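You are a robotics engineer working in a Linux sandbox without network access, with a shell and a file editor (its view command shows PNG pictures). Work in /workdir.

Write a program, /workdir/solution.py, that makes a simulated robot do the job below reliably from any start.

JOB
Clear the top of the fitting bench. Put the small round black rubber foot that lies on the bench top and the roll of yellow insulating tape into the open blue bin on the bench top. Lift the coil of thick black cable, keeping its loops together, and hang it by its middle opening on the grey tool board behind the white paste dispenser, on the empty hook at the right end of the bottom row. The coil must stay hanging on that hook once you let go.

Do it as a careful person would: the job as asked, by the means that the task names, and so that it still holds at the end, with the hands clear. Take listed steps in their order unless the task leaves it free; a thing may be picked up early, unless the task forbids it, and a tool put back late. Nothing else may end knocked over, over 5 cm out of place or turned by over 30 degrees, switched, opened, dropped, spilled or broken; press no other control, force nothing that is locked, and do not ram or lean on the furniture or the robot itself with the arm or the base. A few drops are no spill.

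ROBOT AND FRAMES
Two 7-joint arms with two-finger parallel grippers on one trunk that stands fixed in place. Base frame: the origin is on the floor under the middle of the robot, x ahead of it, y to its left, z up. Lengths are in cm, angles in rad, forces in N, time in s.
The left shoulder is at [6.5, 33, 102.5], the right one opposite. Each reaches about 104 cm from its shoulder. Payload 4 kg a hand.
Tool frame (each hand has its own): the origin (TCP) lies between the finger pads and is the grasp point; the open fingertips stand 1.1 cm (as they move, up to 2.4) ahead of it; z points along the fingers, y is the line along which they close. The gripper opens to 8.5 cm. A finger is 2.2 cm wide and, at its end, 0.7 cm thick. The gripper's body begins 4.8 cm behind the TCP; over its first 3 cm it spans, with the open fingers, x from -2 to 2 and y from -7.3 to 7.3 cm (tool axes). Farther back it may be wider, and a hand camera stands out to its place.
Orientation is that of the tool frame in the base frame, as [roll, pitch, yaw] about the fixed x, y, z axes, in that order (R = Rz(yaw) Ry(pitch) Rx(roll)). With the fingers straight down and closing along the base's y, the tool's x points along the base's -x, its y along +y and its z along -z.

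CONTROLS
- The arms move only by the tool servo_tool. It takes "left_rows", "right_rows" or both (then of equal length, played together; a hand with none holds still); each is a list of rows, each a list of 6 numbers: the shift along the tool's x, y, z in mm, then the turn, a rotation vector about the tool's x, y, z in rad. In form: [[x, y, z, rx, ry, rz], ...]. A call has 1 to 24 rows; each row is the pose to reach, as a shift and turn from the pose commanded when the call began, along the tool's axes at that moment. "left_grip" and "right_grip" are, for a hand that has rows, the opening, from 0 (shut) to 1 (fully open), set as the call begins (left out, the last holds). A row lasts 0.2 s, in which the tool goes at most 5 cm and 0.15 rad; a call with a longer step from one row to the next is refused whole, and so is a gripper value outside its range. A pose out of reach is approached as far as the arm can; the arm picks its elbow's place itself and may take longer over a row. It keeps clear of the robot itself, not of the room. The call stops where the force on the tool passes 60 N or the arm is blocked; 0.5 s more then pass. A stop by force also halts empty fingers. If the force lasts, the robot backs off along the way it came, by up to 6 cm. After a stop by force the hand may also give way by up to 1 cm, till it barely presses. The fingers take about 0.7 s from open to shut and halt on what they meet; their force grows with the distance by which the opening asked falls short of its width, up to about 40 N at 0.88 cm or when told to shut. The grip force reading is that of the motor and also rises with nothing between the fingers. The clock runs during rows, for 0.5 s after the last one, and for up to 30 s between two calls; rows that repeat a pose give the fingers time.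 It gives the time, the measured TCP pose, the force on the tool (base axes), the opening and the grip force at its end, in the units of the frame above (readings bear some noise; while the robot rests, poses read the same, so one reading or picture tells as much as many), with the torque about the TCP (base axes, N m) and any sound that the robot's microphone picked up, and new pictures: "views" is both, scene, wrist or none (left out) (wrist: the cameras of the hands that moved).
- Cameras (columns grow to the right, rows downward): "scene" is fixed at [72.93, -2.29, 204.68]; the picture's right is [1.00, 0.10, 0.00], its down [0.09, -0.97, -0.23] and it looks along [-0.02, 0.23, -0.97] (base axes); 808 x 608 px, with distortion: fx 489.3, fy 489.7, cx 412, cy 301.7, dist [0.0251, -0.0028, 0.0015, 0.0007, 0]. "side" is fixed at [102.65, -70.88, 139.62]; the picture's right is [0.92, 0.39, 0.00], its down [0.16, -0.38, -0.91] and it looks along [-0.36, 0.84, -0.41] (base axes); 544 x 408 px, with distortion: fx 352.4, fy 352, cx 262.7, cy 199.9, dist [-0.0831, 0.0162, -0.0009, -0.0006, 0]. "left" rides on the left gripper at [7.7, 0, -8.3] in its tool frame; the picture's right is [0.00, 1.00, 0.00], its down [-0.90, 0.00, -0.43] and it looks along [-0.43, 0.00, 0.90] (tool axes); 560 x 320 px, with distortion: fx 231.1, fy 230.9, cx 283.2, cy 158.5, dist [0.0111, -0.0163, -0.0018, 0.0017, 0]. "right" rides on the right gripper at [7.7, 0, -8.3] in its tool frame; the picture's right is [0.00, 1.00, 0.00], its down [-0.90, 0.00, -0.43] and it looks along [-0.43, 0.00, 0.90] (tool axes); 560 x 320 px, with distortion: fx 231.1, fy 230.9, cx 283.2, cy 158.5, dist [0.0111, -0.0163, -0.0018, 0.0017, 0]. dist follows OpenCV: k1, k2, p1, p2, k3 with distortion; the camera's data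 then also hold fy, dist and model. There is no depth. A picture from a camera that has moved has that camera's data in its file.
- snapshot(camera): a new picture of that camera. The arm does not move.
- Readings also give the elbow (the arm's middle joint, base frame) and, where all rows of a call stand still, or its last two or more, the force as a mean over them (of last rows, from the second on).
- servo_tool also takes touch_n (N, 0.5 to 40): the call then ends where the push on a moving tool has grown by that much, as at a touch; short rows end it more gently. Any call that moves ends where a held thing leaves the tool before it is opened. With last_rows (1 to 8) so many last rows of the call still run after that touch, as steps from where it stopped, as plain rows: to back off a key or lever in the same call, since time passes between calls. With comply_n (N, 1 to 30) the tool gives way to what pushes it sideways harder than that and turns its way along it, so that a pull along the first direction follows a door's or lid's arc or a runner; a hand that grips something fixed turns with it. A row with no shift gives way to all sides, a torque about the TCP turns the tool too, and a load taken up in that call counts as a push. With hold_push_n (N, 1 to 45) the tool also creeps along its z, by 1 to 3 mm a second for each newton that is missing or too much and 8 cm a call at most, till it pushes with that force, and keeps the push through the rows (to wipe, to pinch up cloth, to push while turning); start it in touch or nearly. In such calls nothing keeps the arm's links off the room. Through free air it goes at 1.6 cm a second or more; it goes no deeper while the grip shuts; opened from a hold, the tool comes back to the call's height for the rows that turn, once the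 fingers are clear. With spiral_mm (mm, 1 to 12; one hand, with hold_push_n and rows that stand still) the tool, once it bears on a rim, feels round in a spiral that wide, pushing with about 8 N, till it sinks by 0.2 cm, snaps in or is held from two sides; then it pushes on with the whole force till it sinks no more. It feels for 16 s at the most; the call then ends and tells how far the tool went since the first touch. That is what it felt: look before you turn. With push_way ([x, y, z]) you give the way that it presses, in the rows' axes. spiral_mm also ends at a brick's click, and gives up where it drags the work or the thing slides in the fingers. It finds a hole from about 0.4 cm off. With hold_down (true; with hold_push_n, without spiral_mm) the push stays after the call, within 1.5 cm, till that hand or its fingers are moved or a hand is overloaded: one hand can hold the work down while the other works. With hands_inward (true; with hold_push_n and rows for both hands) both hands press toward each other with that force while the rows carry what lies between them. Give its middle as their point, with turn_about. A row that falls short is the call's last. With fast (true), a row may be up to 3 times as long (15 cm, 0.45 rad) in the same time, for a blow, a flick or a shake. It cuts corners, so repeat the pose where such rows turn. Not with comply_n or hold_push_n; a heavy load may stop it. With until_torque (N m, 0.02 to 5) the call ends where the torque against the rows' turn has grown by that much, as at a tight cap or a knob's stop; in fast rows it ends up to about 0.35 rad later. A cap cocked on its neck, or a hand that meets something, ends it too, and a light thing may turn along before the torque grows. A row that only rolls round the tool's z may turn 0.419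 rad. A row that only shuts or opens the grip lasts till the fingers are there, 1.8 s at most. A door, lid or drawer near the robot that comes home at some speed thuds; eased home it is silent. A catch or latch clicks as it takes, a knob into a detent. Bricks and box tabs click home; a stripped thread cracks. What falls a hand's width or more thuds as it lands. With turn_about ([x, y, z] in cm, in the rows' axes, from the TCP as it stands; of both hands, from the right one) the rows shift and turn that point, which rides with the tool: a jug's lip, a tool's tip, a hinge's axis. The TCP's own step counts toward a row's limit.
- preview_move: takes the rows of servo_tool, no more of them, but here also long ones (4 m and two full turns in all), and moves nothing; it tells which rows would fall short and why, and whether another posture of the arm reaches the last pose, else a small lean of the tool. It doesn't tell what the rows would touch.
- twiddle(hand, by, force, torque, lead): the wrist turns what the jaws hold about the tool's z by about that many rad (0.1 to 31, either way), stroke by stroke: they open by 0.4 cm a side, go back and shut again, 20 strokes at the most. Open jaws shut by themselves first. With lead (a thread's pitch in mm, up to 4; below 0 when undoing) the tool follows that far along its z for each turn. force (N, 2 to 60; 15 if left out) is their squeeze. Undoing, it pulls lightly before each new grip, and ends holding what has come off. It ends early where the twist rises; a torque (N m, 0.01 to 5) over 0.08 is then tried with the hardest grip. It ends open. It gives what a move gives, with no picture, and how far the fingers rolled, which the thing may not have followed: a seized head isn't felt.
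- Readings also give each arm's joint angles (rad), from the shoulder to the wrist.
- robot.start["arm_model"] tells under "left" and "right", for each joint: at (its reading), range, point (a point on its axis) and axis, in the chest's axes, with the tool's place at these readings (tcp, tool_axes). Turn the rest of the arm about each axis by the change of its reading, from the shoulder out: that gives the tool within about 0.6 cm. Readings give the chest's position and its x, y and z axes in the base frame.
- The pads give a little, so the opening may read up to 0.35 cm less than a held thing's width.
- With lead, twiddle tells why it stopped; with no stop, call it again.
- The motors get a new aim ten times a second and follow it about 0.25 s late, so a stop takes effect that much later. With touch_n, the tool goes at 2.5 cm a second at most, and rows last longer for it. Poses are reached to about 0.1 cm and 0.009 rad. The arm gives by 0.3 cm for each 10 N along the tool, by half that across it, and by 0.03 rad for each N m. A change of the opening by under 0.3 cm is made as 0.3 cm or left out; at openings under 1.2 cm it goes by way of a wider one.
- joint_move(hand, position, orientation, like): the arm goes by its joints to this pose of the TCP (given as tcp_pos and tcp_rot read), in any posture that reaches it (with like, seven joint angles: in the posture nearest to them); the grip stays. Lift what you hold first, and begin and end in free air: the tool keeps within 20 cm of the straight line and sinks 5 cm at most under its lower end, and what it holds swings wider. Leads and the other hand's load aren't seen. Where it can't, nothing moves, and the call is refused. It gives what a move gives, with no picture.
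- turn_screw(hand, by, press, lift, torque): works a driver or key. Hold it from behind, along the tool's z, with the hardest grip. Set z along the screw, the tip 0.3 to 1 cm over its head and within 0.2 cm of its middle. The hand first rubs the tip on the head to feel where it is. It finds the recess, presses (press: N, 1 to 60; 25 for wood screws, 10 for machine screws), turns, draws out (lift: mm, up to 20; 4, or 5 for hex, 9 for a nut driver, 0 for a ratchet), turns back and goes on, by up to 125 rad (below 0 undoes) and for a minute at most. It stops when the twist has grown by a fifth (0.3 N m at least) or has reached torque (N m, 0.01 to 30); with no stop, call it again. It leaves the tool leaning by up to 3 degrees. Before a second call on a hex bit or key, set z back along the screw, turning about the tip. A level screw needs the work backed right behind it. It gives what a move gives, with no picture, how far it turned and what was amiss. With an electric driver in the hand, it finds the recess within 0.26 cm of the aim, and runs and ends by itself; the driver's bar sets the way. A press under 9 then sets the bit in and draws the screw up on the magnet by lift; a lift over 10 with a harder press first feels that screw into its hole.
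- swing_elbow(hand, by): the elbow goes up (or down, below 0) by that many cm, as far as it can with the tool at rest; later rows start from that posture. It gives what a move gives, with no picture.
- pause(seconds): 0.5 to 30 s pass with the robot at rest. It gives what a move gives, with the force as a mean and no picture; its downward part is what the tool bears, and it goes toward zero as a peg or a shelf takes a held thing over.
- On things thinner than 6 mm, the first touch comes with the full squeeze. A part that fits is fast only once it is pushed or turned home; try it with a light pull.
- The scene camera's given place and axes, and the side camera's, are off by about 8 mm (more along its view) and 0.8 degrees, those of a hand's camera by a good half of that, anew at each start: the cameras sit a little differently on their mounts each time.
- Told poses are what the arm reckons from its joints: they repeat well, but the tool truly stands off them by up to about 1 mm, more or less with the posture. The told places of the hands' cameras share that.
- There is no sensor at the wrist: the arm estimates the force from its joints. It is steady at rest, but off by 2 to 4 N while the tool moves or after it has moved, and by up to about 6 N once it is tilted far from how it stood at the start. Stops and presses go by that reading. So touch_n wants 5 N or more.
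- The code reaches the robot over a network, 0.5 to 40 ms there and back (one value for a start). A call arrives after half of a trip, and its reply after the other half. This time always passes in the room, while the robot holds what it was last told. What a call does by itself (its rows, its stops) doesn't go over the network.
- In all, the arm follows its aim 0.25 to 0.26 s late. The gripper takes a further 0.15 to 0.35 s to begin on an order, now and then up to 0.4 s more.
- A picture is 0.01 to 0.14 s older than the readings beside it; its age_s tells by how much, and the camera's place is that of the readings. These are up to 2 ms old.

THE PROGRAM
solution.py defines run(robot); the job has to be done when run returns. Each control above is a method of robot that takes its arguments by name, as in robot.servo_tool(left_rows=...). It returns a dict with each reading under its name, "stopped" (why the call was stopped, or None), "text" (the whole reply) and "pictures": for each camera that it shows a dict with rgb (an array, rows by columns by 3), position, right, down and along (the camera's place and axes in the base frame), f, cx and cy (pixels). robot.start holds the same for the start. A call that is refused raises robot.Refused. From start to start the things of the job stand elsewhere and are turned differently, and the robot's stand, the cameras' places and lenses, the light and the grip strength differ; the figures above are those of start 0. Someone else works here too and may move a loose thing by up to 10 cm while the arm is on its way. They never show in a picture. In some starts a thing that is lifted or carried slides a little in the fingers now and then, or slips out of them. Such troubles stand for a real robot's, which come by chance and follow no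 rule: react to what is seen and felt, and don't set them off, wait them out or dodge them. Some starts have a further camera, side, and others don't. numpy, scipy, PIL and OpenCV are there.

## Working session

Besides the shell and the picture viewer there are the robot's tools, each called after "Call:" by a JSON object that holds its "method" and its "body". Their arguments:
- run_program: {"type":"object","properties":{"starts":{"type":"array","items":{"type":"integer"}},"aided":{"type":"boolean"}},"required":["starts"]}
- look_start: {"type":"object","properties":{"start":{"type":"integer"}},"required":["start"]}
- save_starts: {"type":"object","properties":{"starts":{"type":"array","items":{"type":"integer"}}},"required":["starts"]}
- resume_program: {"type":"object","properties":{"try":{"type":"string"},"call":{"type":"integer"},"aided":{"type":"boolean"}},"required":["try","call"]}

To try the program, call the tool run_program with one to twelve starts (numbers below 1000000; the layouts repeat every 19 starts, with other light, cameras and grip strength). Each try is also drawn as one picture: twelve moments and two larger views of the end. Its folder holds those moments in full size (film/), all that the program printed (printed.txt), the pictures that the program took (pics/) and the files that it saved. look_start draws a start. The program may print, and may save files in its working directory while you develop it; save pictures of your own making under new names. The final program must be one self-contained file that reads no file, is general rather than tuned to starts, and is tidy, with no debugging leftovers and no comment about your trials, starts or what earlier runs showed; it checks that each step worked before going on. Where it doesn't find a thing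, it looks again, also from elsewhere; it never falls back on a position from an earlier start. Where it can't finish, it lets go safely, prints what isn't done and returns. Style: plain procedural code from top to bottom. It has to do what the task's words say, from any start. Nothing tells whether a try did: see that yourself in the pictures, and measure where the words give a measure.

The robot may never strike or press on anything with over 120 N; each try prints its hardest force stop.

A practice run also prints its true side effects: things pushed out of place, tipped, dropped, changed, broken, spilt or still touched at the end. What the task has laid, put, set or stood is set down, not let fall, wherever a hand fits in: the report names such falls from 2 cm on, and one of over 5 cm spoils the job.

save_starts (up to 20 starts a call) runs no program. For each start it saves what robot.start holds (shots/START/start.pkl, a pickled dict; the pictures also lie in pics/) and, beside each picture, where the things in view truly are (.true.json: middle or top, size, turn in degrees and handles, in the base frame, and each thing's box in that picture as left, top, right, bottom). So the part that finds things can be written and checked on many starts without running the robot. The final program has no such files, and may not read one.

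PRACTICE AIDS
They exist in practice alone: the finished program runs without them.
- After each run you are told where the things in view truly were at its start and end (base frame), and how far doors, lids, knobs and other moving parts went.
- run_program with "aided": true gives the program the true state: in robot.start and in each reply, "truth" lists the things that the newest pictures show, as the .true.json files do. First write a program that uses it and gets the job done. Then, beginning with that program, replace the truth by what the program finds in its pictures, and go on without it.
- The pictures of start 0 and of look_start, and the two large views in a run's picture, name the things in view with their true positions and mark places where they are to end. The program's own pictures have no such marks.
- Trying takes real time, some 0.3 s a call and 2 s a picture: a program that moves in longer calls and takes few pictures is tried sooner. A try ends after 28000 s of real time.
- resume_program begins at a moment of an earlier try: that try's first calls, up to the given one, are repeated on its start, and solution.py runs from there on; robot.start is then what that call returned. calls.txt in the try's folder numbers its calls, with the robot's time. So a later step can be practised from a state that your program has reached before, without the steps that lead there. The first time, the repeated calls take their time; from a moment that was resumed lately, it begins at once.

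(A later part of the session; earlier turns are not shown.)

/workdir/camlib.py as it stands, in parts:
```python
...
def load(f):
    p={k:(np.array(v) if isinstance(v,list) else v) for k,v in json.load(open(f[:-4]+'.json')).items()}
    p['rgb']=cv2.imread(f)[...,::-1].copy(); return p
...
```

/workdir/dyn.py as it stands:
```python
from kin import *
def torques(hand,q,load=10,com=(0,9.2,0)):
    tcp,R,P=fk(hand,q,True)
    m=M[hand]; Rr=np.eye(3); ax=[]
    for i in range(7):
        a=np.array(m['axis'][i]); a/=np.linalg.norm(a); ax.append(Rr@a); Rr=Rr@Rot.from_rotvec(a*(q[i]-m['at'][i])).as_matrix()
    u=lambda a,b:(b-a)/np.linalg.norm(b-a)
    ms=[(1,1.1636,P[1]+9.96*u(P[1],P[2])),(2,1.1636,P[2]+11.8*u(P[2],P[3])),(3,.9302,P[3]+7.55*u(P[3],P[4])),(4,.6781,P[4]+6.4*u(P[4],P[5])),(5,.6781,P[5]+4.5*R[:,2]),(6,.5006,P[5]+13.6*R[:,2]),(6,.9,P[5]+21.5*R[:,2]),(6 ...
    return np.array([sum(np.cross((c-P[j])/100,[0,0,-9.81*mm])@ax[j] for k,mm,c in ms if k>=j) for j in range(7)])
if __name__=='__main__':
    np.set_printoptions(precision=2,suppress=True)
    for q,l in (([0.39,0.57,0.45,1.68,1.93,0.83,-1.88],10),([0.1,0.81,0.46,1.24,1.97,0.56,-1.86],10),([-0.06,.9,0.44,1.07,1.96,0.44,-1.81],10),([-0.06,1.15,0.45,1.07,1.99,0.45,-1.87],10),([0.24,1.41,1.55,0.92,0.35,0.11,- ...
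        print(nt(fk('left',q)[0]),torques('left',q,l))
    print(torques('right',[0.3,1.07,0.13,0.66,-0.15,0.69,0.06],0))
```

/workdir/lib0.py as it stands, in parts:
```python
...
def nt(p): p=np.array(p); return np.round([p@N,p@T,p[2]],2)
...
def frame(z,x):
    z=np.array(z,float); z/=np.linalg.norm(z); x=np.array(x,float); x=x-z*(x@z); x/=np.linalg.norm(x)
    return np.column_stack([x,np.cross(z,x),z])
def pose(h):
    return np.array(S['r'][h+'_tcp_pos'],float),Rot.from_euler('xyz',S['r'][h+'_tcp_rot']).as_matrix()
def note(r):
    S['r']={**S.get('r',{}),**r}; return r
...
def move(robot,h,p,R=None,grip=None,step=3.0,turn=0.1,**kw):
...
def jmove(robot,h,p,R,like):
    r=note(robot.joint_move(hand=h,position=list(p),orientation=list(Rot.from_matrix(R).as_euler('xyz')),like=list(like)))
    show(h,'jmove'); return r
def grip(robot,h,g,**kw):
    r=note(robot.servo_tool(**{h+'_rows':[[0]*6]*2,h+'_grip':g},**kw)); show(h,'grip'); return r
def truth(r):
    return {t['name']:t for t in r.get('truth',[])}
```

```bash
cd /workdir; cat opt2.py; echo -----; cat camlib.py; echo ----; cat tq.py; cat mont.py; ls runs; ls runs/004*
```

```text
from dyn import *
from scipy.optimize import minimize
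import sys
np.set_printoptions(precision=2,suppress=True,linewidth=190)
def rv(v): return Rot.from_rotvec(v).as_matrix()
SH=np.array([6,33,102.48])
def toolpose(ht,phi,beta,alpha,gam,roll,dz=3.0,nn=119.3):
    Rg=rv(roll*N)@rv(-gam*T)
    if (Rg@Z)@N*gam<0: Rg=rv(roll*N)@rv(gam*T)
    up=Rg@Z; rt=Rg@T; ax=Rg@N
    top=B(nn,ht,118+dz+2.0); C=top-10.4*up
    rad=np.cos(phi)*up-np.sin(phi)*rt; r=1/np.hypot(np.cos(phi)/10.4,np.sin(phi)/8.7)
    g=C+r*rad; y=-rad; x=np.cross(y,ax)
    R=np.column_stack([x,y,ax])@rv([alpha,0,0])@rv([0,beta,0])
    return g,R,C
def tau(g,R,C,psi,load=10):
    W=g-31*R[:,2]; d=np.linalg.norm(W-SH); u=(W-SH)/d
    over=max(0,d-72.5); d=min(d,72.5)
    a=(d*d+42.08**2-31.43**2)/(2*d); h=np.sqrt(42.08**2-a*a)
    s=np.cross(u,Z); s/=np.linalg.norm(s); v=np.cross(s,u)
    E=SH+a*u+h*(np.cos(psi)*v+np.sin(psi)*s)
    e=(E-SH)/42.08; f=(W-E)/np.linalg.norm(W-E); z=R[:,2]
    m=1.1636*(9.96+32.8)*e+.9302*(E-SH+7.55*f)+.6781*(E-SH+27.2*f)+.6781*(W-SH+4.5*z)+.5006*(W-SH+13.6*z)+.9*(W-SH+21.5*z)+load/9.81*(C-SH)
    eh=e*[1,1,0]; eh/=np.linalg.norm(eh)
    return .0981*m@eh+5*over,d
if __name__=='__main__':
  rng=np.random.default_rng(0)
  for ht in (19.4,9.4):
    for bb,aa,gg in [(0,0,0),(0,0,90),(20,0,90),(30,0,90),(40,0,90),(45,0,90),(0,20,90),(0,30,90),(0,45,90),(30,20,90),(30,30,90),(20,20,90)]:
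        bd=np.radians([(-270,270),(-bb,bb),(-aa,aa),(0,gg),(-25,25),(-150,150)])
        f=lambda v:tau(*toolpose(ht,*v[:5]),v[5])[0]
        r=min((minimize(f,rng.uniform(bd[:,0],bd[:,1]),bounds=bd) for _ in range(14)),key=lambda r:r.fun)
        g,R,C=toolpose(ht,*r.x[:5])
        print(ht,(bb,aa,gg),'tau %.1f'%r.fun,'phi,beta,alpha,gam,roll,psi',np.degrees(r.x).round(),'tcp',nt(g),'z',nt(R[:,2]),'d %.1f'%tau(g,R,C,r.x[5])[1])
-----
import json,cv2,numpy as np
from kin import *
np.set_printoptions(precision=2,suppress=True,linewidth=160)
def load(f):
    p={k:(np.array(v) if isinstance(v,list) else v) for k,v in json.load(open(f[:-4]+'.json')).items()}
    p['rgb']=cv2.imread(f)[...,::-1].copy(); return p
def proj(p,P):
    d=np.array(P)-p['position']; w=d@p['along']; x=d@p['right']/w; y=d@p['down']/w
    k1,k2,p1,p2,k3=p['dist']; r2=x*x+y*y; g=1+k1*r2+k2*r2*r2
    return np.stack([p['cx']+p['f']*(x*g+2*p1*x*y+p2*(r2+2*x*x)), p['cy']+p['fy']*(y*g+p1*(r2+2*y*y)+2*p2*x*y)],-1)
def ray(p,u,v):
    K=np.array([[p['f'],0,p['cx']],[0,p['fy'],p['cy']],[0,0,1]])
    x,y=cv2.undistortPoints(np.array([[[u,v]]],float),K,p['dist'])[0,0]
    d=p['along']+x*p['right']+y*p['down']; return d/np.linalg.norm(d)
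def tri(obs):
    A=np.zeros((3,3)); b=np.zeros(3)
    for p,u,v in obs:
        d=ray(p,u,v); Q=np.eye(3)-np.outer(d,d); A+=Q; b+=Q@p['position']
    P=np.linalg.solve(A,b); return P,[np.round(proj(p,P)-(u,v),1) for p,u,v in obs]
def ortho(p,o,a,b,w,h,s):
    U,V=np.meshgrid(np.arange(int(w*s))/s,np.arange(int(h*s))/s)
    m=proj(p,o+U[...,None]*a+V[...,None]*b).astype(np.float32)
    return cv2.remap(p['rgb'],m[...,0],m[...,1],cv2.INTER_CUBIC)
----
import sys,re
from dyn import *
np.set_printoptions(precision=1,suppress=True)
for l in open(sys.argv[1]):
    m=re.search(r'(left|right) t .*p (\[.*?\]).* F (\[.*?\]).* w (\S+) .*q \[(.*?)\] stop (.*)',l)
    if m:
        q=[float(x) for x in m[5].split()]
        ld=float(sys.argv[2]) if len(sys.argv)>2 else 10
        print(l.split()[0],m[1],m[2],'F',m[3],'q',m[5],'tau2 %.1f'%torques(m[1],q,ld)[1],m[6][:50])
    elif not re.match(r'(left|right|chest|time)',l): print(l.rstrip()[:200])
import sys,cv2,glob,numpy as np,os
# usage: mont.py out cols scale files...
out,cols,sc=sys.argv[1],int(sys.argv[2]),float(sys.argv[3])
ims=[]
for f in sys.argv[4:]:
    im=cv2.imread(f); im=cv2.resize(im,None,fx=sc,fy=sc,interpolation=cv2.INTER_CUBIC if sc>1 else cv2.INTER_AREA)
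    cv2.putText(im,'/'.join(f.split('/')[-3::2]),(5,16),0,.5,(0,0,255),1); ims.append(im)
h=max(i.shape[0] for i in ims); w=max(i.shape[1] for i in ims)
ims=[cv2.copyMakeBorder(i,0,h-i.shape[0],0,w-i.shape[1],0) for i in ims]
while len(ims)%cols: ims.append(ims[0]*0)
cv2.imwrite(out,np.vstack([np.hstack(ims[i:i+cols]) for i in range(0,len(ims),cols)]))
002_start1
003_start0
004_start0
005_start0
006_start0
007_start0
008_start0
calls.txt
film
film.png
pics
printed.txt
solution.py
```

View /workdir/start0/pics/000_scene.png

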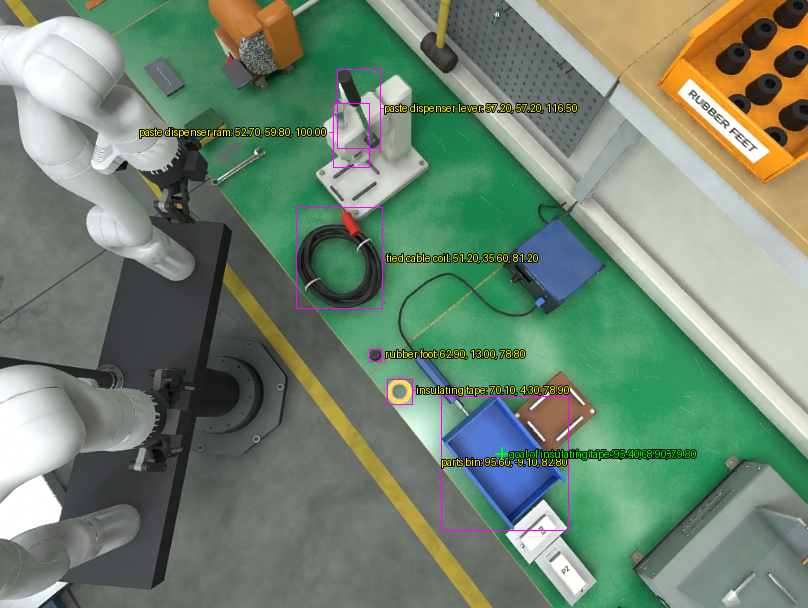

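View /workdir/runs/004_start0/film.png

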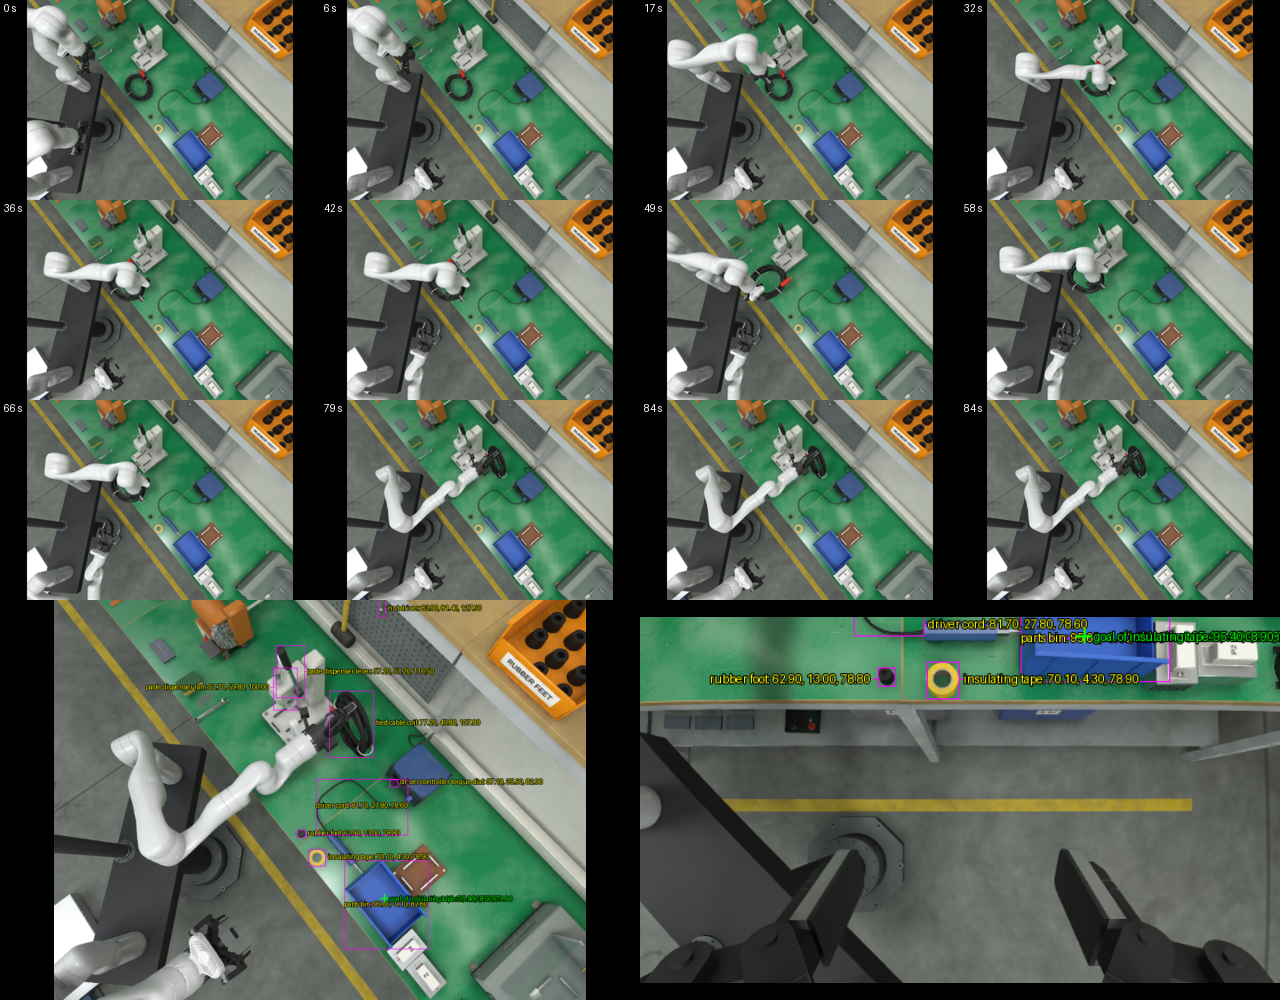

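```bash
cd /workdir; cat runs/004_start0/calls.txt | cut -c1-150; python3 tq.py runs/004_start0/printed.txt | cut -c1-200; cat tab.py
```

```text
1 5.8 s joint_move
2 16.6 s joint_move
3 19.6 s servo_tool
4 21.1 s pause
5 25.8 s servo_tool
6 27.8 s servo_tool
7 28.7 s servo_tool
8 31.9 s servo_tool
9 33.4 s pause
10 35.9 s servo_tool
11 42.3 s servo_tool
12 44.0 s servo_tool
13 44.0 s snapshot
14 47.2 s servo_tool
15 47.2 s snapshot
16 49.4 s servo_tool
17 49.4 s snapshot
18 52.3 s servo_tool
19 52.3 s snapshot
20 57.6 s servo_tool
21 59.3 s servo_tool
22 59.3 s snapshot
23 62.4 s servo_tool
24 62.4 s snapshot
25 66.1 s servo_tool
26 70.0 s servo_tool
27 74.0 s servo_tool
28 78.7 s servo_tool
29 84.2 s pause
30 84.2 s snapshot
jmove right [ 25.01  50.06 120.01] F [-1.2  -0.92  0.8 ] q  0.11  0.15 -0.04  1.3  -0.27  1.31  0.66 tau2 18.3 None
jmove left [ 54.99  15.99 120.  ] F [-1.77 -0.64  0.  ] q  0.43  0.37  0.56  0.94 -0.2   1.88 -0.75 tau2 20.2 None
move left [61.32 21.28 90.67] F [-1.91  0.35  0.2 ] q  0.35  0.66  0.46  1.44 -0.31  1.12 -0.62 tau2 25.3 None
pause left [61.33 21.3  90.71] F [-1.7   0.57 -0.4 ] q  0.35  0.66  0.46  1.44 -0.31  1.12 -0.62 tau2 25.3 None
move left [61.46 21.17 80.69] F [-2.55  1.27  0.7 ] q  0.33  0.79  0.41  1.55 -0.37  0.87 -0.57 tau2 26.3 None
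grip left [61.47 21.16 80.74] F [-0.99  1.84 -0.2 ] q  0.32  0.79  0.4   1.55 -0.38  0.87 -0.57 tau2 26.3 None
grip left [61.52 21.09 80.72] F [-1.7   0.57 -0.9 ] q  0.32  0.79  0.41  1.55 -0.38  0.87 -0.57 tau2 26.3 None
move left [61.28 21.3  95.7 ] F [-3.11 -0.28 -9.8 ] q  0.36  0.6   0.46  1.36 -0.27  1.24 -0.66 tau2 24.9 None
{'name': 'tied cable coil', 'centre': [50.9, 35.6, 96.1], 'size': [24.2, 21.1, 6.4], 'yaw': 135.0, 'tilt': 1, 'foot_top_z': [92.7, 99.5]}
pause left [61.28 21.31 95.69] F [ -3.18  -0.21 -10.  ] q  0.36  0.6   0.46  1.36 -0.27  1.24 -0.66 tau2 24.9 None
move left [ 54.96  25.05 112.09] F [ -3.18  -0.21 -10.1 ] q  0.45  0.53  0.46  0.94 -0.23  1.72 -0.86 tau2 24.5 None
{'name': 'tied cable coil', 'centre': [49.0, 28.4, 112.5], 'size': [24.2, 21.1, 6.4], 'yaw': 135.0, 'tilt': 0, 'foot_top_z': [109.2, 115.8]}
move right [ 32.05  29.99 108.05] F [-2.83 -3.54  2.2 ] q -0.59  1.76 -1.47  2.33  0.77 -0.57  1.1  tau2 15.1 None
move left [ 54.96  24.9  112.  ] F [ -2.69  -1.41 -12.3 ] q  0.45  0.53  0.46  0.95 -0.23  1.71 -0.86 tau2 24.5 None
{'name': 'tied cable coil', 'centre': [49.0, 28.5, 112.4], 'size': [24.2, 21.1, 6.4], 'yaw': 135.0, 'tilt': 1, 'foot_top_z': [109.0, 115.8]}
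move left [ 48.51  22.66 111.96] F [ -2.19  -1.63 -12.  ] q  0.5   0.37  0.31  1.17 -0.12  1.62 -0.3  tau2 21.0 None
{'name': 'tied cable coil', 'centre': [49.3, 28.7, 112.2], 'size': [24.2, 21.1, 6.4], 'yaw': 95.0, 'tilt': 1, 'foot_top_z': [108.8, 115.7]}
move left [ 45.33  16.59 111.69] F [ -0.92  -2.47 -12.8 ] q  0.44  0.2   0.18  1.4  -0.07  1.55  0.36 tau2 16.6 None
{'name': 'tied cable coil', 'centre': [49.7, 29.0, 111.4], 'size': [24.2, 21.1, 6.4], 'yaw': 55.0, 'tilt': 3, 'foot_top_z': [107.5, 115.2]}
move left [ 46.2   10.08 112.45] F [-2.19  2.33 -9.6 ] q 0.38 0.06 0.14 1.54 0.03 1.52 1.08 tau2 12.8 None
{'name': 'tied cable coil', 'centre': [49.8, 28.4, 112.6], 'size': [24.2, 21.1, 6.4], 'yaw': 15.0, 'tilt': 1, 'foot_top_z': [109.1, 116.1]}
move left [ 61.41  22.77 111.88] F [ -3.18  -0.21 -11.4 ] q  0.38  0.63  0.66  0.81 -0.35  1.81 -1.38 tau2 25.8 None
{'name': 'tied cable coil', 'centre': [49.1, 28.1, 111.3], 'size': [24.2, 21.1, 6.4], 'yaw': 175.0, 'tilt': 2, 'foot_top_z': [107.7, 115.0]}
move left [ 64.71  16.62 111.79] F [ -0.57   0.85 -11.8 ] q  0.35  0.57  0.8   0.97 -0.41  1.75 -1.89 tau2 23.5 None
{'name': 'tied cable coil', 'centre': [49.1, 27.9, 111.1], 'size': [24.2, 21.1, 6.4], 'yaw': -145.0, 'tilt': 1, 'foot_top_z': [107.7, 114.5]}
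move left [ 54.95  25.07 112.04] F [-3.11  3.82 -7.5 ] q  0.46  0.54  0.5   0.93 -0.25  1.73 -0.86 tau2 24.6 None
move right [ 25.    49.99 119.99] F [-1.41 -1.41  2.5 ] q -0.68  0.34 -1.24  1.28  0.19  1.29  0.32 tau2 13.5 None
move left [ 84.92  22.08 117.96] F [ -0.99   1.7  -11.6 ] q  0.94  1.12  1.56  1.65  0.85  0.1  -1.97 tau2 21.3 None
{'name': 'tied cable coil', 'centre': [69.9, 53.2, 116.9], 'size': [24.2, 21.1, 6.4], 'yaw': 135.0, 'tilt': 80, 'foot_top_z': [105.0, 128.7]}
move left [ 85.14  22.01 118.21] F [ 0.    0.71 -9.9 ] q  0.94  1.2   1.64  1.65 -0.    0.06 -2.75 tau2 20.8 None
{'name': 'tied cable coil', 'centre': [77.2, 45.7, 107.8], 'size': [24.2, 21.1, 6.4], 'yaw': -158.0, 'tilt': 89, 'foot_top_z': [95.6, 120.1]}
pause left [ 85.12  21.99 118.2 ] F [-0.07  0.78 -9.9 ] q  0.94  1.2   1.64  1.65 -0.    0.06 -2.74 tau2 20.8 None
{'name': 'tied cable coil', 'centre': [77.2, 45.8, 107.8], 'size': [24.2, 21.1, 6.4], 'yaw': -161.0, 'tilt': 89, 'foot_top_z': [95.6, 120.1]}
import pickle,json,glob,numpy as np,sys
for s in range(20):
    d=pickle.load(open(f'shots/{s}/start.pkl','rb'))
    th={}
    for f in glob.glob(f'shots/{s}/pics/*.true.json'):
        for t in json.load(open(f))['things']: th[t['name']]=t
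    print('---',s,'L',d['left_tcp_pos'],'R',d['right_tcp_pos'], list(d['pictures']))
    print('   Lq',d['left_joint angles'],'Rq',d['right_joint angles'])
    p=d['pictures']['scene']; print('   scene',p['position'],p['along'],p['f'],p['rgb'].shape, 'hand f',d['pictures']['left']['f'],d['pictures']['left']['rgb'].shape)
    for n,t in th.items():
        if 'ram' in n: continue
        print('    ',n,t.get('centre',t.get('top')),t.get('size'),t.get('yaw'),t.get('tilt'),t.get('axis',''))
```

```bash
cd /workdir; python3 - <<'E'
import pickle,json,glob,numpy as np
from kin import nt
for s in range(19):
    th={}
    for f in glob.glob(f'shots/{s}/pics/*.true.json'):
        for t in json.load(open(f))['things']: th[t['name']]=t
    c=th['tied cable coil']; b=th['parts bin']; ht=nt(b['centre'])[1]-54.6
    o=np.array([0,ht,0])
    print(s,'ht %.1f'%ht,'coil',nt(c['centre'])-o,c['yaw'],c['size'],'foot',(nt(th['rubber foot']['centre'])-o)[:2],'tape',(nt(th['insulating tape']['centre'])-o)[:2])
E
cat > ex6.py <<'E'
def rz(a): return Rot.from_rotvec(a*Z).as_matrix()
def rv(v): return Rot.from_rotvec(v).as_matrix()
def rim(th,a=10.4,b=8.7):
    d=np.array([np.cos(th),np.sin(th),0]); r=1/np.hypot(d[0]/a,d[1]/b); p=r*d
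    n=np.array([p[0]/a/a,p[1]/b/b,0]); return p,n/np.linalg.norm(n)
def rep(r,tag):
    c=truth(r).get('tied cable coil'); p,R=pose('left')
    if c: print('   COIL',tag,'world',nt(c['centre']),'inhand',R.T@(np.array(c['centre'])-p),'yaw',c['yaw'],'tilt',c['tilt'],c['foot_top_z'],'w',r['left_width'],r['left_grip_force'])
    else: print('   COIL',tag,'unseen')
def run(robot):
    note(robot.start); tr=truth(robot.start)
    ht=nt(tr['parts bin']['centre'])[1]-54.6
    c=tr['tied cable coil']; C0=np.array(c['centre'])
    r=jmove(robot,'left',C0+28*Z,frame(-Z,N+T),[0.3,0.3,0.4,1.3,0,1.3,0])
    r=note(robot.snapshot(camera='left'))
    al=np.radians(20)
    for k in range(12):
        c=truth(r)['tied cable coil']; C=np.array(c['centre']); yaw=np.radians(c['yaw']); Rc=rz(yaw)
        if k==0: th=np.radians(30*round((-90-c['yaw'])/30))
        else: th+=np.radians(30)
        p,n=rim(th); out=Rc@n; g=C+Rc@p; g[2]=80.15
        z=-Z*np.cos(al)-out*np.sin(al); R=frame(z,np.cross(Z,out))
        g=g-z*1.05
        print('TEST',round(np.degrees(th))%360)
        move(robot,'left',g-8*z,R,grip=0.7)
        r=move(robot,'left',g,R,step=1,touch_n=10)
        grip(robot,'left',0); r=grip(robot,'left',0,views='wrist'); rep(r,'gripped')
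        p1,R1=pose('left')
        r=move(robot,'left',p1+10*Z,R1,step=1.5); r=grip(robot,'left',0,views='wrist'); rep(r,'lifted')
        Q=rz(np.radians(-30)); C1=C0.copy(); C1[2]=C[2]
        p2=C1+Q@(p1-C)
        r=move(robot,'left',p2+10*Z,Q@R1,step=1.5,views='wrist'); rep(r,'turned')
        r=move(robot,'left',p2+.1*Z,Q@R1,step=1.5)
        grip(robot,'left',.7)
        p,R=pose('left')
        r=move(robot,'left',p-10*R[:,2],R,views='wrist'); rep(r,'down')
E
cat lib0.py ex6.py > solution.py
```

```text
0 ht 19.4 coil [61.38 -8.4  81.2 ] 135.0 [24.2, 21.1, 6.4] foot [53.67 15.85] tape [52.61 27.1 ]
1 ht 9.5 coil [ 60.46 -13.77  81.2 ] -55.0 [24.2, 21.1, 6.4] foot [54.94 38.55] tape [53.53 10.55]
2 ht 9.5 coil [59.04 -7.41 81.2 ] 43.0 [24.2, 21.1, 6.4] foot [51.12 30.07] tape [57.13 16.14]
3 ht 9.5 coil [61.87 -5.85 81.2 ] -129.0 [24.2, 21.1, 6.4] foot [51.9  26.18] tape [53.67 18.47]
4 ht 9.5 coil [66.04 -4.65 81.2 ] 127.0 [24.2, 21.1, 6.4] foot [52.04 24.06] tape [53.25 16.07]
5 ht 9.5 coil [61.38 -8.47 81.2 ] 135.0 [24.2, 21.1, 6.4] foot [54.52 17.76] tape [53.17  8.64]
6 ht 4.4 coil [82.02 -2.81 81.2 ] -140.0 [24.2, 21.1, 6.4] foot [51.27 24.13] tape [56.21 10.55]
7 ht 14.4 coil [ 58.12 -12.01  81.2 ] 43.0 [24.2, 21.1, 6.4] foot [50.42 30.21] tape [55.37 20.59]
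8 ht 9.5 coil [ 61.45 -10.1   81.2 ] 107.0 [24.2, 21.1, 6.4] foot [51.48 31.55] tape [54.66 12.25]
9 ht 9.5 coil [ 61.02 -10.24  81.2 ] -27.0 [24.2, 21.1, 6.4] foot [51.41 35.72] tape [54.52 12.39]
10 ht 9.5 coil [74.6  -3.59 81.2 ] -137.0 [24.2, 21.1, 6.4] foot [50.63  8.64] tape [53.81 27.1 ]
11 ht 9.5 coil [61.38 -8.47 81.2 ] 135.0 [24.2, 21.1, 6.4] foot [52.4  26.39] tape [57.49 16.49]
12 ht 14.4 coil [61.31 -8.4  81.2 ] 135.0 [24.2, 21.1, 6.4] foot [58.55  8.22] tape [52.4  31.76]
13 ht 9.5 coil [63.36 -6.77 81.2 ] -42.0 [24.2, 21.1, 6.4] foot [53.25 32.05] tape [53.53 10.55]
14 ht 19.4 coil [61.38 -8.4  81.2 ] 135.0 [24.2, 21.1, 6.4] foot [50.91 34.03] tape [56.92 10.62]
15 ht 9.5 coil [61.38 -8.47 81.2 ] 135.0 [24.2, 21.1, 6.4] foot [55.15 34.24] tape [53.53 10.55]
16 ht 4.4 coil [76.65 -3.66 81.2 ] 47.0 [24.2, 21.1, 6.4] foot [51.41 21.86] tape [57.35 12.25]
17 ht 9.5 coil [61.02 -6.99 81.2 ] -47.0 [24.2, 21.1, 6.4] foot [54.02 24.62] tape [51.83 10.13]
18 ht 9.5 coil [61.73 -8.54 81.2 ] 40.0 [24.2, 21.1, 6.4] foot [53.1  22.71] tape [53.53 10.55]
```

Call:
{"method": "run_program", "body": {"starts": [1], "aided": true}}

```text
start 1: the program ran to its end; ended at 250 s after 122 calls; force stops 0; side effects: none; picture: runs/009_start1/film.png
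truly, at the start (base frame, cm): rubber foot middle [72.8, 4.9, 78.8], turned -70.0 degrees; parts bin middle [88.6, -2.0, 82.8], turned 45.0 degrees; insulating tape middle [52.0, 23.7, 78.9], turned 45.0 degrees; tied cable coil middle [39.7, 45.8, 81.2], turned -55.0 degrees; bottom right middle tool board hook top [91.1, 77.8, 117.7], turned -45.0 degrees; paste dispenser lever middle [50.1, 64.3, 116.5], turned to -0.0 degrees (shut 0.0, open 70.0); paste dispenser ram middle [45.6, 66.8, 100.0], slid to -0.0 (shut 0.0, open 6.0)
truly, at the end (base frame, cm): rubber foot middle [72.8, 4.9, 78.8], turned -70.0 degrees; parts bin middle [88.6, -2.0, 82.8], turned 45.0 degrees; insulating tape middle [52.0, 23.7, 78.9], turned 45.0 degrees; tied cable coil middle [36.0, 43.7, 81.2], turned 25.0 degrees; bottom right middle tool board hook top [91.1, 77.8, 117.7], turned -45.0 degrees; driver cord middle [74.6, 34.9, 78.6]; paste dispenser ram middle [45.6, 66.8, 100.0], slid to -0.0 (shut 0.0, open 6.0); electric screwdriver middle [72.1, 15.6, 79.7], turned -45.0 degrees; paste dispenser lever middle [50.1, 64.3, 116.5], turned to -0.0 degrees (shut 0.0, open 70.0); screwdriver bit middle [78.3, 9.4, 79.7], turned to 0.0 degrees (shut 0.0, open 360.0)
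truly, parts that move: paste dispenser lever turns from 0 (shut) to 70 (open) degrees: -0 at the start, -0 to -0 on the way, -0 at the end; paste dispenser ram slides from 0 (shut) to 60 (open) mm: -0 at the start, -0 to -0 on the way, -0 at the end; screwdriver bit turns from 0 (shut) to 360 (open) degrees: 0 at the start, 0 to 0 on the way, 0 at the end; driver controller torque dial turns from 0 (shut) to 240 (open) degrees: 0 at the start, 0 to 0 on the way, 0 at the end
 q [-0.52  0.64 -1.31  1.95  0.87  1.44 -1.16] stop None
   COIL down world [60.6  -3.75 82.7 ] inhand [ 0.33 -8.51 15.75] yaw 31.0 tilt 8 [77.3, 88.1] w 5.96 0.1
TEST 300
move left t 233.2 p [63.54  7.99 88.64] z [-0.05 -0.34 -0.94] F [-0.42 -0.42 -0.1 ] M [-0.32  0.16 -0.22] w 5.96 0.1 q [-0.48  0.9  -0.95  1.44  0.79  1.54 -1.49] stop None
move left t 235.8 p [63.34  6.66 84.7 ] z [-0.05 -0.34 -0.94] F [ 0.28 -0.28  3.1 ] M [-0.21  0.1  -0.08] w 5.96 0.2 q [-0.51  0.94 -0.93  1.52  0.83  1.45 -1.53] stop stopped in row 6 (left hand): the force on the tool changed by as much as was asked; the commanded pose now lies on the row's line, as far along as the tool got
grip left t 237.8 p [63.39  6.43 85.12] z [-0.05 -0.36 -0.93] F [-0.28 -3.68 10.7 ] M [ 0.36 -0.33 -0.39] w 4.39 30.5 q [-0.5   0.94 -0.92  1.51  0.82  1.47 -1.52] stop None
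grip left t 238.8 p [63.39  6.43 85.12] z [-0.05 -0.36 -0.93] F [-0.14 -3.96 10.7 ] M [ 0.31 -0.34 -0.38] w 4.39 30.3 q [-0.5   0.94 -0.92  1.51  0.82  1.47 -1.52] stop None
   COIL gripped world [60.6  -3.61 82.7 ] inhand [-1.46 -8.76  5.96] yaw 31.0 tilt 8 [77.3, 88.1] w 4.39 30.3
move left t 240.9 p [63.34  6.41 94.46] z [-0.04 -0.33 -0.94] F [ 1.13 -1.13 -8.6 ] M [-0.71  0.04 -0.05] w 3.37 31.4 q [-0.55  0.8  -1.    1.42  0.73  1.62 -1.44] stop None
grip left t 241.8 p [63.36  6.42 94.44] z [-0.04 -0.33 -0.94] F [ 1.41 -0.42 -7.9 ] M [-0.71  0.04 -0.03] w 3.37 31.8 q [-0.55  0.81 -1.    1.42  0.73  1.62 -1.44] stop None
   COIL lifted world [58.83 -1.41 86.3 ] inhand [-3.43 -5.21 10.45] yaw 51.0 tilt 28 [75.8, 96.7] w 3.37 31.8
move left t 243.8 p [57.81  6.07 95.41] z [ 0.12 -0.34 -0.93] F [ 0.85  1.41 -6.9 ] M [-1.09 -0.25  0.23] w 3.31 30.6 q [-0.53  0.72 -1.14  1.66  0.81  1.57 -1.19] stop None
   COIL turned world [57.7  -2.83 86.8 ] inhand [-3.28 -4.52 11.05] yaw 22.0 tilt 31 [75.8, 97.7] w 3.31 30.6
move left t 246.4 p [58.12  5.8  85.66] z [ 0.16 -0.36 -0.92] F [ 2.9  -0.21  2.9 ] M [-0.09  0.12 -0.57] w 2.65 31.0 q [-0.46  0.86 -1.03  1.8   0.97  1.4  -1.34] stop None
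grip left t 248.6 p [58.19  5.82 85.86] z [ 0.16 -0.38 -0.91] F [ 0.71 -0.28  1.3 ] M [-0.34 -0.   -0.1 ] w 5.99 0.1 q [-0.43  0.86 -1.01  1.78  0.97  1.43 -1.32] stop None
move left t 250.1 p [56.32  9.52 94.34] z [ 0.16 -0.38 -0.91] F [-0.14  0.57  1.2 ] M [-0.11  0.04 -0.15] w 5.99 0.0 q [-0.36  0.76 -1.07  1.6   0.83  1.61 -1.23] stop None
   COIL down world [56.36 -5.44 81.2 ] inhand [-5.98 -6.94 17.69] yaw 25.0 tilt 0 [78.0, 84.4] w 5.99 0.0
```

```bash
cd /workdir; grep -E "TEST|COIL" runs/009_start1/printed.txt | cut -c1-170; grep -c stopped runs/009_start1/printed.txt; sed -n 1,14p runs/009_start1/printed.txt | cut -c1-200
```

```text
TEST 330
   COIL gripped world [60.46 -4.31 81.2 ] inhand [-1.62 -9.03  3.63] yaw -55.0 tilt 0 [78.0, 84.4] w 4.61 31.0
   COIL lifted world [59.89 -4.31 90.7 ] inhand [-1.92 -8.92  3.75] yaw -53.0 tilt 1 [87.3, 94.2] w 4.55 29.3
   COIL turned world [60.32 -4.74 91.  ] inhand [-2.01 -8.98  3.74] yaw -83.0 tilt 2 [87.4, 94.6] w 4.55 29.3
   COIL down world [60.32 -4.74 81.2 ] inhand [-2.2  -8.79 13.77] yaw -83.0 tilt 0 [78.0, 84.4] w 5.99 0.1
TEST 0
   COIL gripped world [60.32 -4.74 81.2 ] inhand [ -0.01 -10.07   3.57] yaw -83.0 tilt 0 [78.0, 84.4] w 4.48 31.0
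   COIL lifted world [60.25 -4.53 91.2 ] inhand [  0.03 -10.06   3.59] yaw -83.0 tilt 1 [87.9, 94.6] w 4.48 30.1
   COIL turned world [60.32 -4.31 91.2 ] inhand [  0.  -10.    3.6] yaw -113.0 tilt 0 [87.9, 94.5] w 4.48 30.3
   COIL down world [60.25 -4.24 82.7 ] inhand [ -0.1  -10.21  12.18] yaw -114.0 tilt 7 [77.6, 87.8] w 5.96 0.0
TEST 30
   COIL gripped world [60.39 -3.82 82.8 ] inhand [ 1.93 -9.99  1.42] yaw -115.0 tilt 8 [78.0, 87.6] w 4.61 27.8
   COIL lifted world [60.67 -3.11 92.8 ] inhand [ 2.69 -9.72  1.75] yaw -120.0 tilt 10 [87.1, 98.6] w 4.61 27.8
   COIL turned world [60.53 -3.25 92.3 ] inhand [ 2.61 -9.68  1.81] yaw -149.0 tilt 9 [86.8, 97.9] w 4.55 28.1
   COIL down world [60.88 -2.47 81.2 ] inhand [ 3.35 -9.17 13.05] yaw -151.0 tilt 0 [78.0, 84.4] w 5.96 0.0
TEST 60
   COIL gripped world [61.02 -2.76 81.2 ] inhand [ 1.15 -9.44  3.68] yaw -151.0 tilt 0 [78.0, 84.4] w 5.0 31.2
   COIL lifted world [61.02 -2.76 91.4 ] inhand [ 1.16 -9.44  3.66] yaw -151.0 tilt 1 [88.0, 94.8] w 5.0 30.9
   COIL turned world [60.74 -4.6  91.1 ] inhand [ 1.12 -9.44  3.65] yaw 179.0 tilt 0 [87.8, 94.3] w 5.0 31.4
   COIL down world [60.81 -4.53 81.2 ] inhand [ 1.08 -9.49 13.83] yaw 179.0 tilt 0 [78.0, 84.4] w 5.96 0.0
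TEST 90
   COIL gripped world [60.81 -4.53 81.2 ] inhand [ 0.03 -8.61  3.02] yaw 179.0 tilt 0 [78.0, 84.4] w 4.52 31.6
   COIL lifted world [60.81 -4.38 91.2 ] inhand [ 0.12 -8.56  3.03] yaw 179.0 tilt 1 [87.9, 94.5] w 4.48 29.6
   COIL turned world [60.53 -4.24 91.3 ] inhand [ 0.02 -8.54  2.98] yaw 149.0 tilt 0 [88.0, 94.5] w 4.48 30.0
   COIL down world [60.39 -4.38 81.2 ] inhand [ 0.02 -8.62 13.11] yaw 149.0 tilt 0 [78.0, 84.4] w 5.96 0.1
TEST 120
   COIL gripped world [60.74 -4.45 81.2 ] inhand [-1.1  -9.44  3.73] yaw 149.0 tilt 0 [78.0, 84.4] w 5.0 28.9
   COIL lifted world [60.74 -4.31 91.2 ] inhand [-1.04 -9.46  3.84] yaw 147.0 tilt 2 [87.5, 94.9] w 4.97 28.4
   COIL turned world [60.88 -4.17 91.2 ] inhand [-0.92 -9.45  3.82] yaw 118.0 tilt 1 [87.7, 94.7] w 4.97 28.8
   COIL down world [60.74 -3.89 82.7 ] inhand [-0.88 -9.81 12.4 ] yaw 117.0 tilt 8 [77.7, 87.7] w 5.99 0.1
TEST 150
   COIL gripped world [60.03 -4.6  81.8 ] inhand [-2.51 -9.62  2.23] yaw 123.0 tilt 3 [77.9, 85.8] w 4.36 29.8
   COIL lifted world [59.75 -4.03 92.2 ] inhand [-2.53 -9.54  2.21] yaw 123.0 tilt 4 [87.8, 96.6] w 4.36 30.1
   COIL turned world [60.17 -5.3  91.8 ] inhand [-2.52 -9.61  2.19] yaw 93.0 tilt 3 [87.8, 95.8] w 4.36 30.1
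   COIL down world [60.46 -5.16 81.2 ] inhand [-2.5  -9.1  14.28] yaw 93.0 tilt 0 [78.0, 84.4] w 5.92 0.1
TEST 180
   COIL gripped world [60.46 -5.16 81.2 ] inhand [  0.04 -10.08   3.63] yaw 93.0 tilt 0 [78.0, 84.4] w 4.48 30.3
   COIL lifted world [60.39 -4.95 91.3 ] inhand [  0.02 -10.11   3.54] yaw 93.0 tilt 1 [87.9, 94.6] w 4.48 30.1
   COIL turned world [60.46 -4.6  91.2 ] inhand [ -0.09 -10.1    3.57] yaw 63.0 tilt 0 [87.9, 94.4] w 4.48 30.4
   COIL down world [60.1  -4.38 82.7 ] inhand [ -0.27 -10.23  12.28] yaw 63.0 tilt 7 [77.6, 87.8] w 5.96 0.0
TEST 210
   COIL gripped world [60.25 -4.1  82.9 ] inhand [ 1.8  -9.3   5.67] yaw 63.0 tilt 8 [77.6, 88.1] w 2.72 32.0
   COIL lifted world [60.67 -4.81 82.7 ] inhand [ 1.77 -9.05  9.19] yaw 62.0 tilt 7 [77.7, 87.8] w 0.0 24.5
   COIL turned world [60.67 -4.81 82.7 ] inhand [ 0.92 -6.1  15.42] yaw 62.0 tilt 7 [77.7, 87.8] w 0.0 24.5
   COIL down world [60.67 -4.81 82.7 ] inhand [ 1.12 -9.78 16.09] yaw 62.0 tilt 7 [77.7, 87.8] w 5.96 0.0
TEST 240
   COIL gripped world [60.67 -4.53 82.9 ] inhand [ 1.33 -9.26  0.95] yaw 61.0 tilt 8 [77.8, 87.9] w 5.27 28.0
   COIL lifted world [60.67 -4.1  93.4 ] inhand [ 1.41 -9.24  1.01] yaw 61.0 tilt 9 [87.9, 98.8] w 5.27 27.8
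   COIL turned world [60.32 -4.17 92.7 ] inhand [ 1.38 -9.19  1.04] yaw 31.0 tilt 7 [87.8, 97.7] w 5.27 28.0
   COIL down world [60.46 -3.61 82.7 ] inhand [ 1.66 -8.9  11.14] yaw 31.0 tilt 8 [77.3, 88.1] w 5.92 0.0
TEST 270
   COIL gripped world [60.6  -3.32 83.1 ] inhand [ 0.04 -8.73  5.21] yaw 31.0 tilt 11 [77.7, 88.4] w 1.64 32.1
   COIL lifted world [60.6  -3.75 82.7 ] inhand [-0.02 -7.96  8.18] yaw 31.0 tilt 8 [77.3, 88.1] w 0.0 25.7
   COIL turned world [60.6  -3.75 82.7 ] inhand [ 0.17 -4.98 14.83] yaw 31.0 tilt 8 [77.3, 88.1] w 0.0 25.1
   COIL down world [60.6  -3.75 82.7 ] inhand [ 0.33 -8.51 15.75] yaw 31.0 tilt 8 [77.3, 88.1] w 5.96 0.1
TEST 300
   COIL gripped world [60.6  -3.61 82.7 ] inhand [-1.46 -8.76  5.96] yaw 31.0 tilt 8 [77.3, 88.1] w 4.39 30.3
   COIL lifted world [58.83 -1.41 86.3 ] inhand [-3.43 -5.21 10.45] yaw 51.0 tilt 28 [75.8, 96.7] w 3.37 31.8
   COIL turned world [57.7  -2.83 86.8 ] inhand [-3.28 -4.52 11.05] yaw 22.0 tilt 31 [75.8, 97.7] w 3.31 30.6
   COIL down world [56.36 -5.44 81.2 ] inhand [-5.98 -6.94 17.69] yaw 25.0 tilt 0 [78.0, 84.4] w 5.99 0.0
7
jmove left t 9.3 p [ 60.41  -4.33 109.22] z [-0. -0. -1.] F [-0.07 -0.78  1.5 ] M [-0.37 -0.01 -0.28] w 8.51 0.0 q [-0.    0.11  0.41  1.6  -0.04  1.44  0.42] stop None
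TEST 330
move left t 11.8 p [51.77  5.38 88.6 ] z [ 0.26 -0.22 -0.94] F [ 0.14 -0.71  2.9 ] M [-0.28  0.02 -0.11] w 5.92 0.0 q [ 0.48  0.36  0.22  2.09  0.38  0.8  -0.47] stop None
move left t 15.7 p [53.85  3.51 81.25] z [ 0.25 -0.22 -0.94] F [-0.21  3.04  3.5 ] M [ 0.08  0.01 -0.02] w 5.96 1.0 q [ 0.41  0.53  0.26  2.17  0.42  0.53 -0.48] stop None
grip left t 17.5 p [54.11  3.23 81.55] z [ 0.25 -0.22 -0.94] F [ 6.43 -2.05  8.3 ] M [-0.05 -0.04 -0.4 ] w 4.61 30.7 q [ 0.41  0.53  0.26  2.17  0.43  0.54 -0.48] stop None
grip left t 18.4 p [54.11  3.23 81.55] z [ 0.25 -0.22 -0.94] F [ 6.72 -2.05  8.6 ] M [-0.06 -0.08 -0.38] w 4.61 31.0 q [ 0.41  0.53  0.26  2.17  0.43  0.54 -0.48] stop None
   COIL gripped world [60.46 -4.31 81.2 ] inhand [-1.62 -9.03  3.63] yaw -55.0 tilt 0 [78.0, 84.4] w 4.61 31.0
move left t 20.6 p [53.81  3.44 91.25] z [ 0.25 -0.22 -0.94] F [ 0.99 -0.14 -8.8 ] M [-1.06 -0.69 -0.07] w 4.55 29.6 q [ 0.39  0.3   0.22  2.06  0.36  0.86 -0.35] stop None
grip left t 21.5 p [53.83  3.46 91.18] z [ 0.26 -0.22 -0.94] F [-0.14 -0.14 -8.8 ] M [-1.08 -0.67 -0.22] w 4.55 29.3 q [ 0.41  0.3   0.23  2.06  0.37  0.86 -0.37] stop None
   COIL lifted world [59.89 -4.31 90.7 ] inhand [-1.92 -8.92  3.75] yaw -53.0 tilt 1 [87.3, 94.2] w 4.55 29.3
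move left t 23.6 p [51.13 -0.98 91.49] z [ 0.33 -0.07 -0.94] F [  0.78   0.07 -10.5 ] M [-0.49 -0.98 -0.19] w 4.55 29.3 q [0.36 0.08 0.18 2.34 0.52 0.65 0.01] stop None
   COIL turned world [60.32 -4.74 91.  ] inhand [-2.01 -8.98  3.74] yaw -83.0 tilt 2 [87.4, 94.6] w 4.55 29.3
move left t 25.9 p [51.19 -0.95 81.68] z [ 0.34 -0.06 -0.94] F [ 0.07  1.77 -6.8 ] M [-0.52 -0.76 -0.18] w 4.55 28.8 q [ 0.51  0.41  0.39  2.51  1.09  0.19 -0.62] stop None
grip left t 27.2 p [51.34 -0.88 81.73] z [ 0.33 -0.06 -0.94] F [0.35 0.64 3.2 ] M [-0.26  0.21 -0.14] w 5.96 0.0 q [ 0.46  0.41  0.34  2.5   1.04  0.21 -0.56] stop None
```

View /workdir/runs/009_start1/film.png

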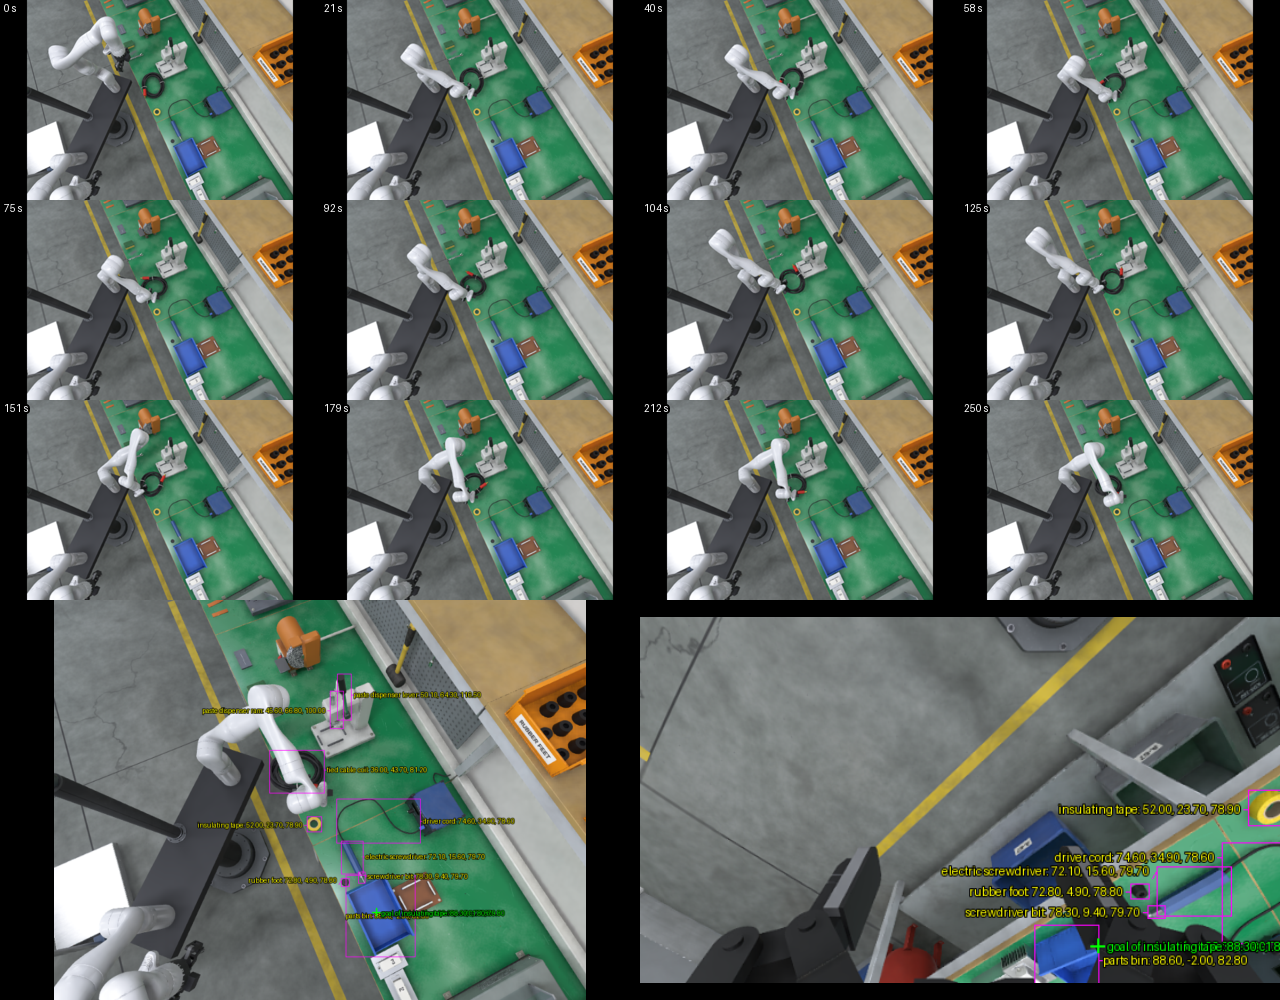

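```bash
cd /workdir; ls runs/009_start1/pics | grep png | head -60 | tr '\n' ' '; f=($(ls runs/009_start1/pics/*left.png)); python3 mont.py v/a.png 2 1.3 ${f[2]} ${f[6]} ${f[7]} ${f[8]} ${f[26]} ${f[27]}
```

```text
000_left.png 000_right.png 000_scene.png 000_side.png 003_left.png 008_left.png 010_left.png 012_left.png 016_left.png 021_left.png 024_left.png 025_left.png 029_left.png 035_left.png 037_left.png 038_left.png 042_left.png 048_left.png 051_left.png 052_left.png 056_left.png 062_left.png 064_left.png 065_left.png 069_left.png 075_left.png 077_left.png 078_left.png 082_left.png 088_left.png 090_left.png 091_left.png 095_left.png 100_left.png 102_left.png 103_left.png 107_left.png 112_left.png 114_left.png 115_left.png 119_left.png 124_left.png 126_left.png 127_left.png 131_left.png 135_left.png 137_left.png 138_left.png 142_left.png 147_left.png 149_left.png 150_left.png 153_left.png 
```

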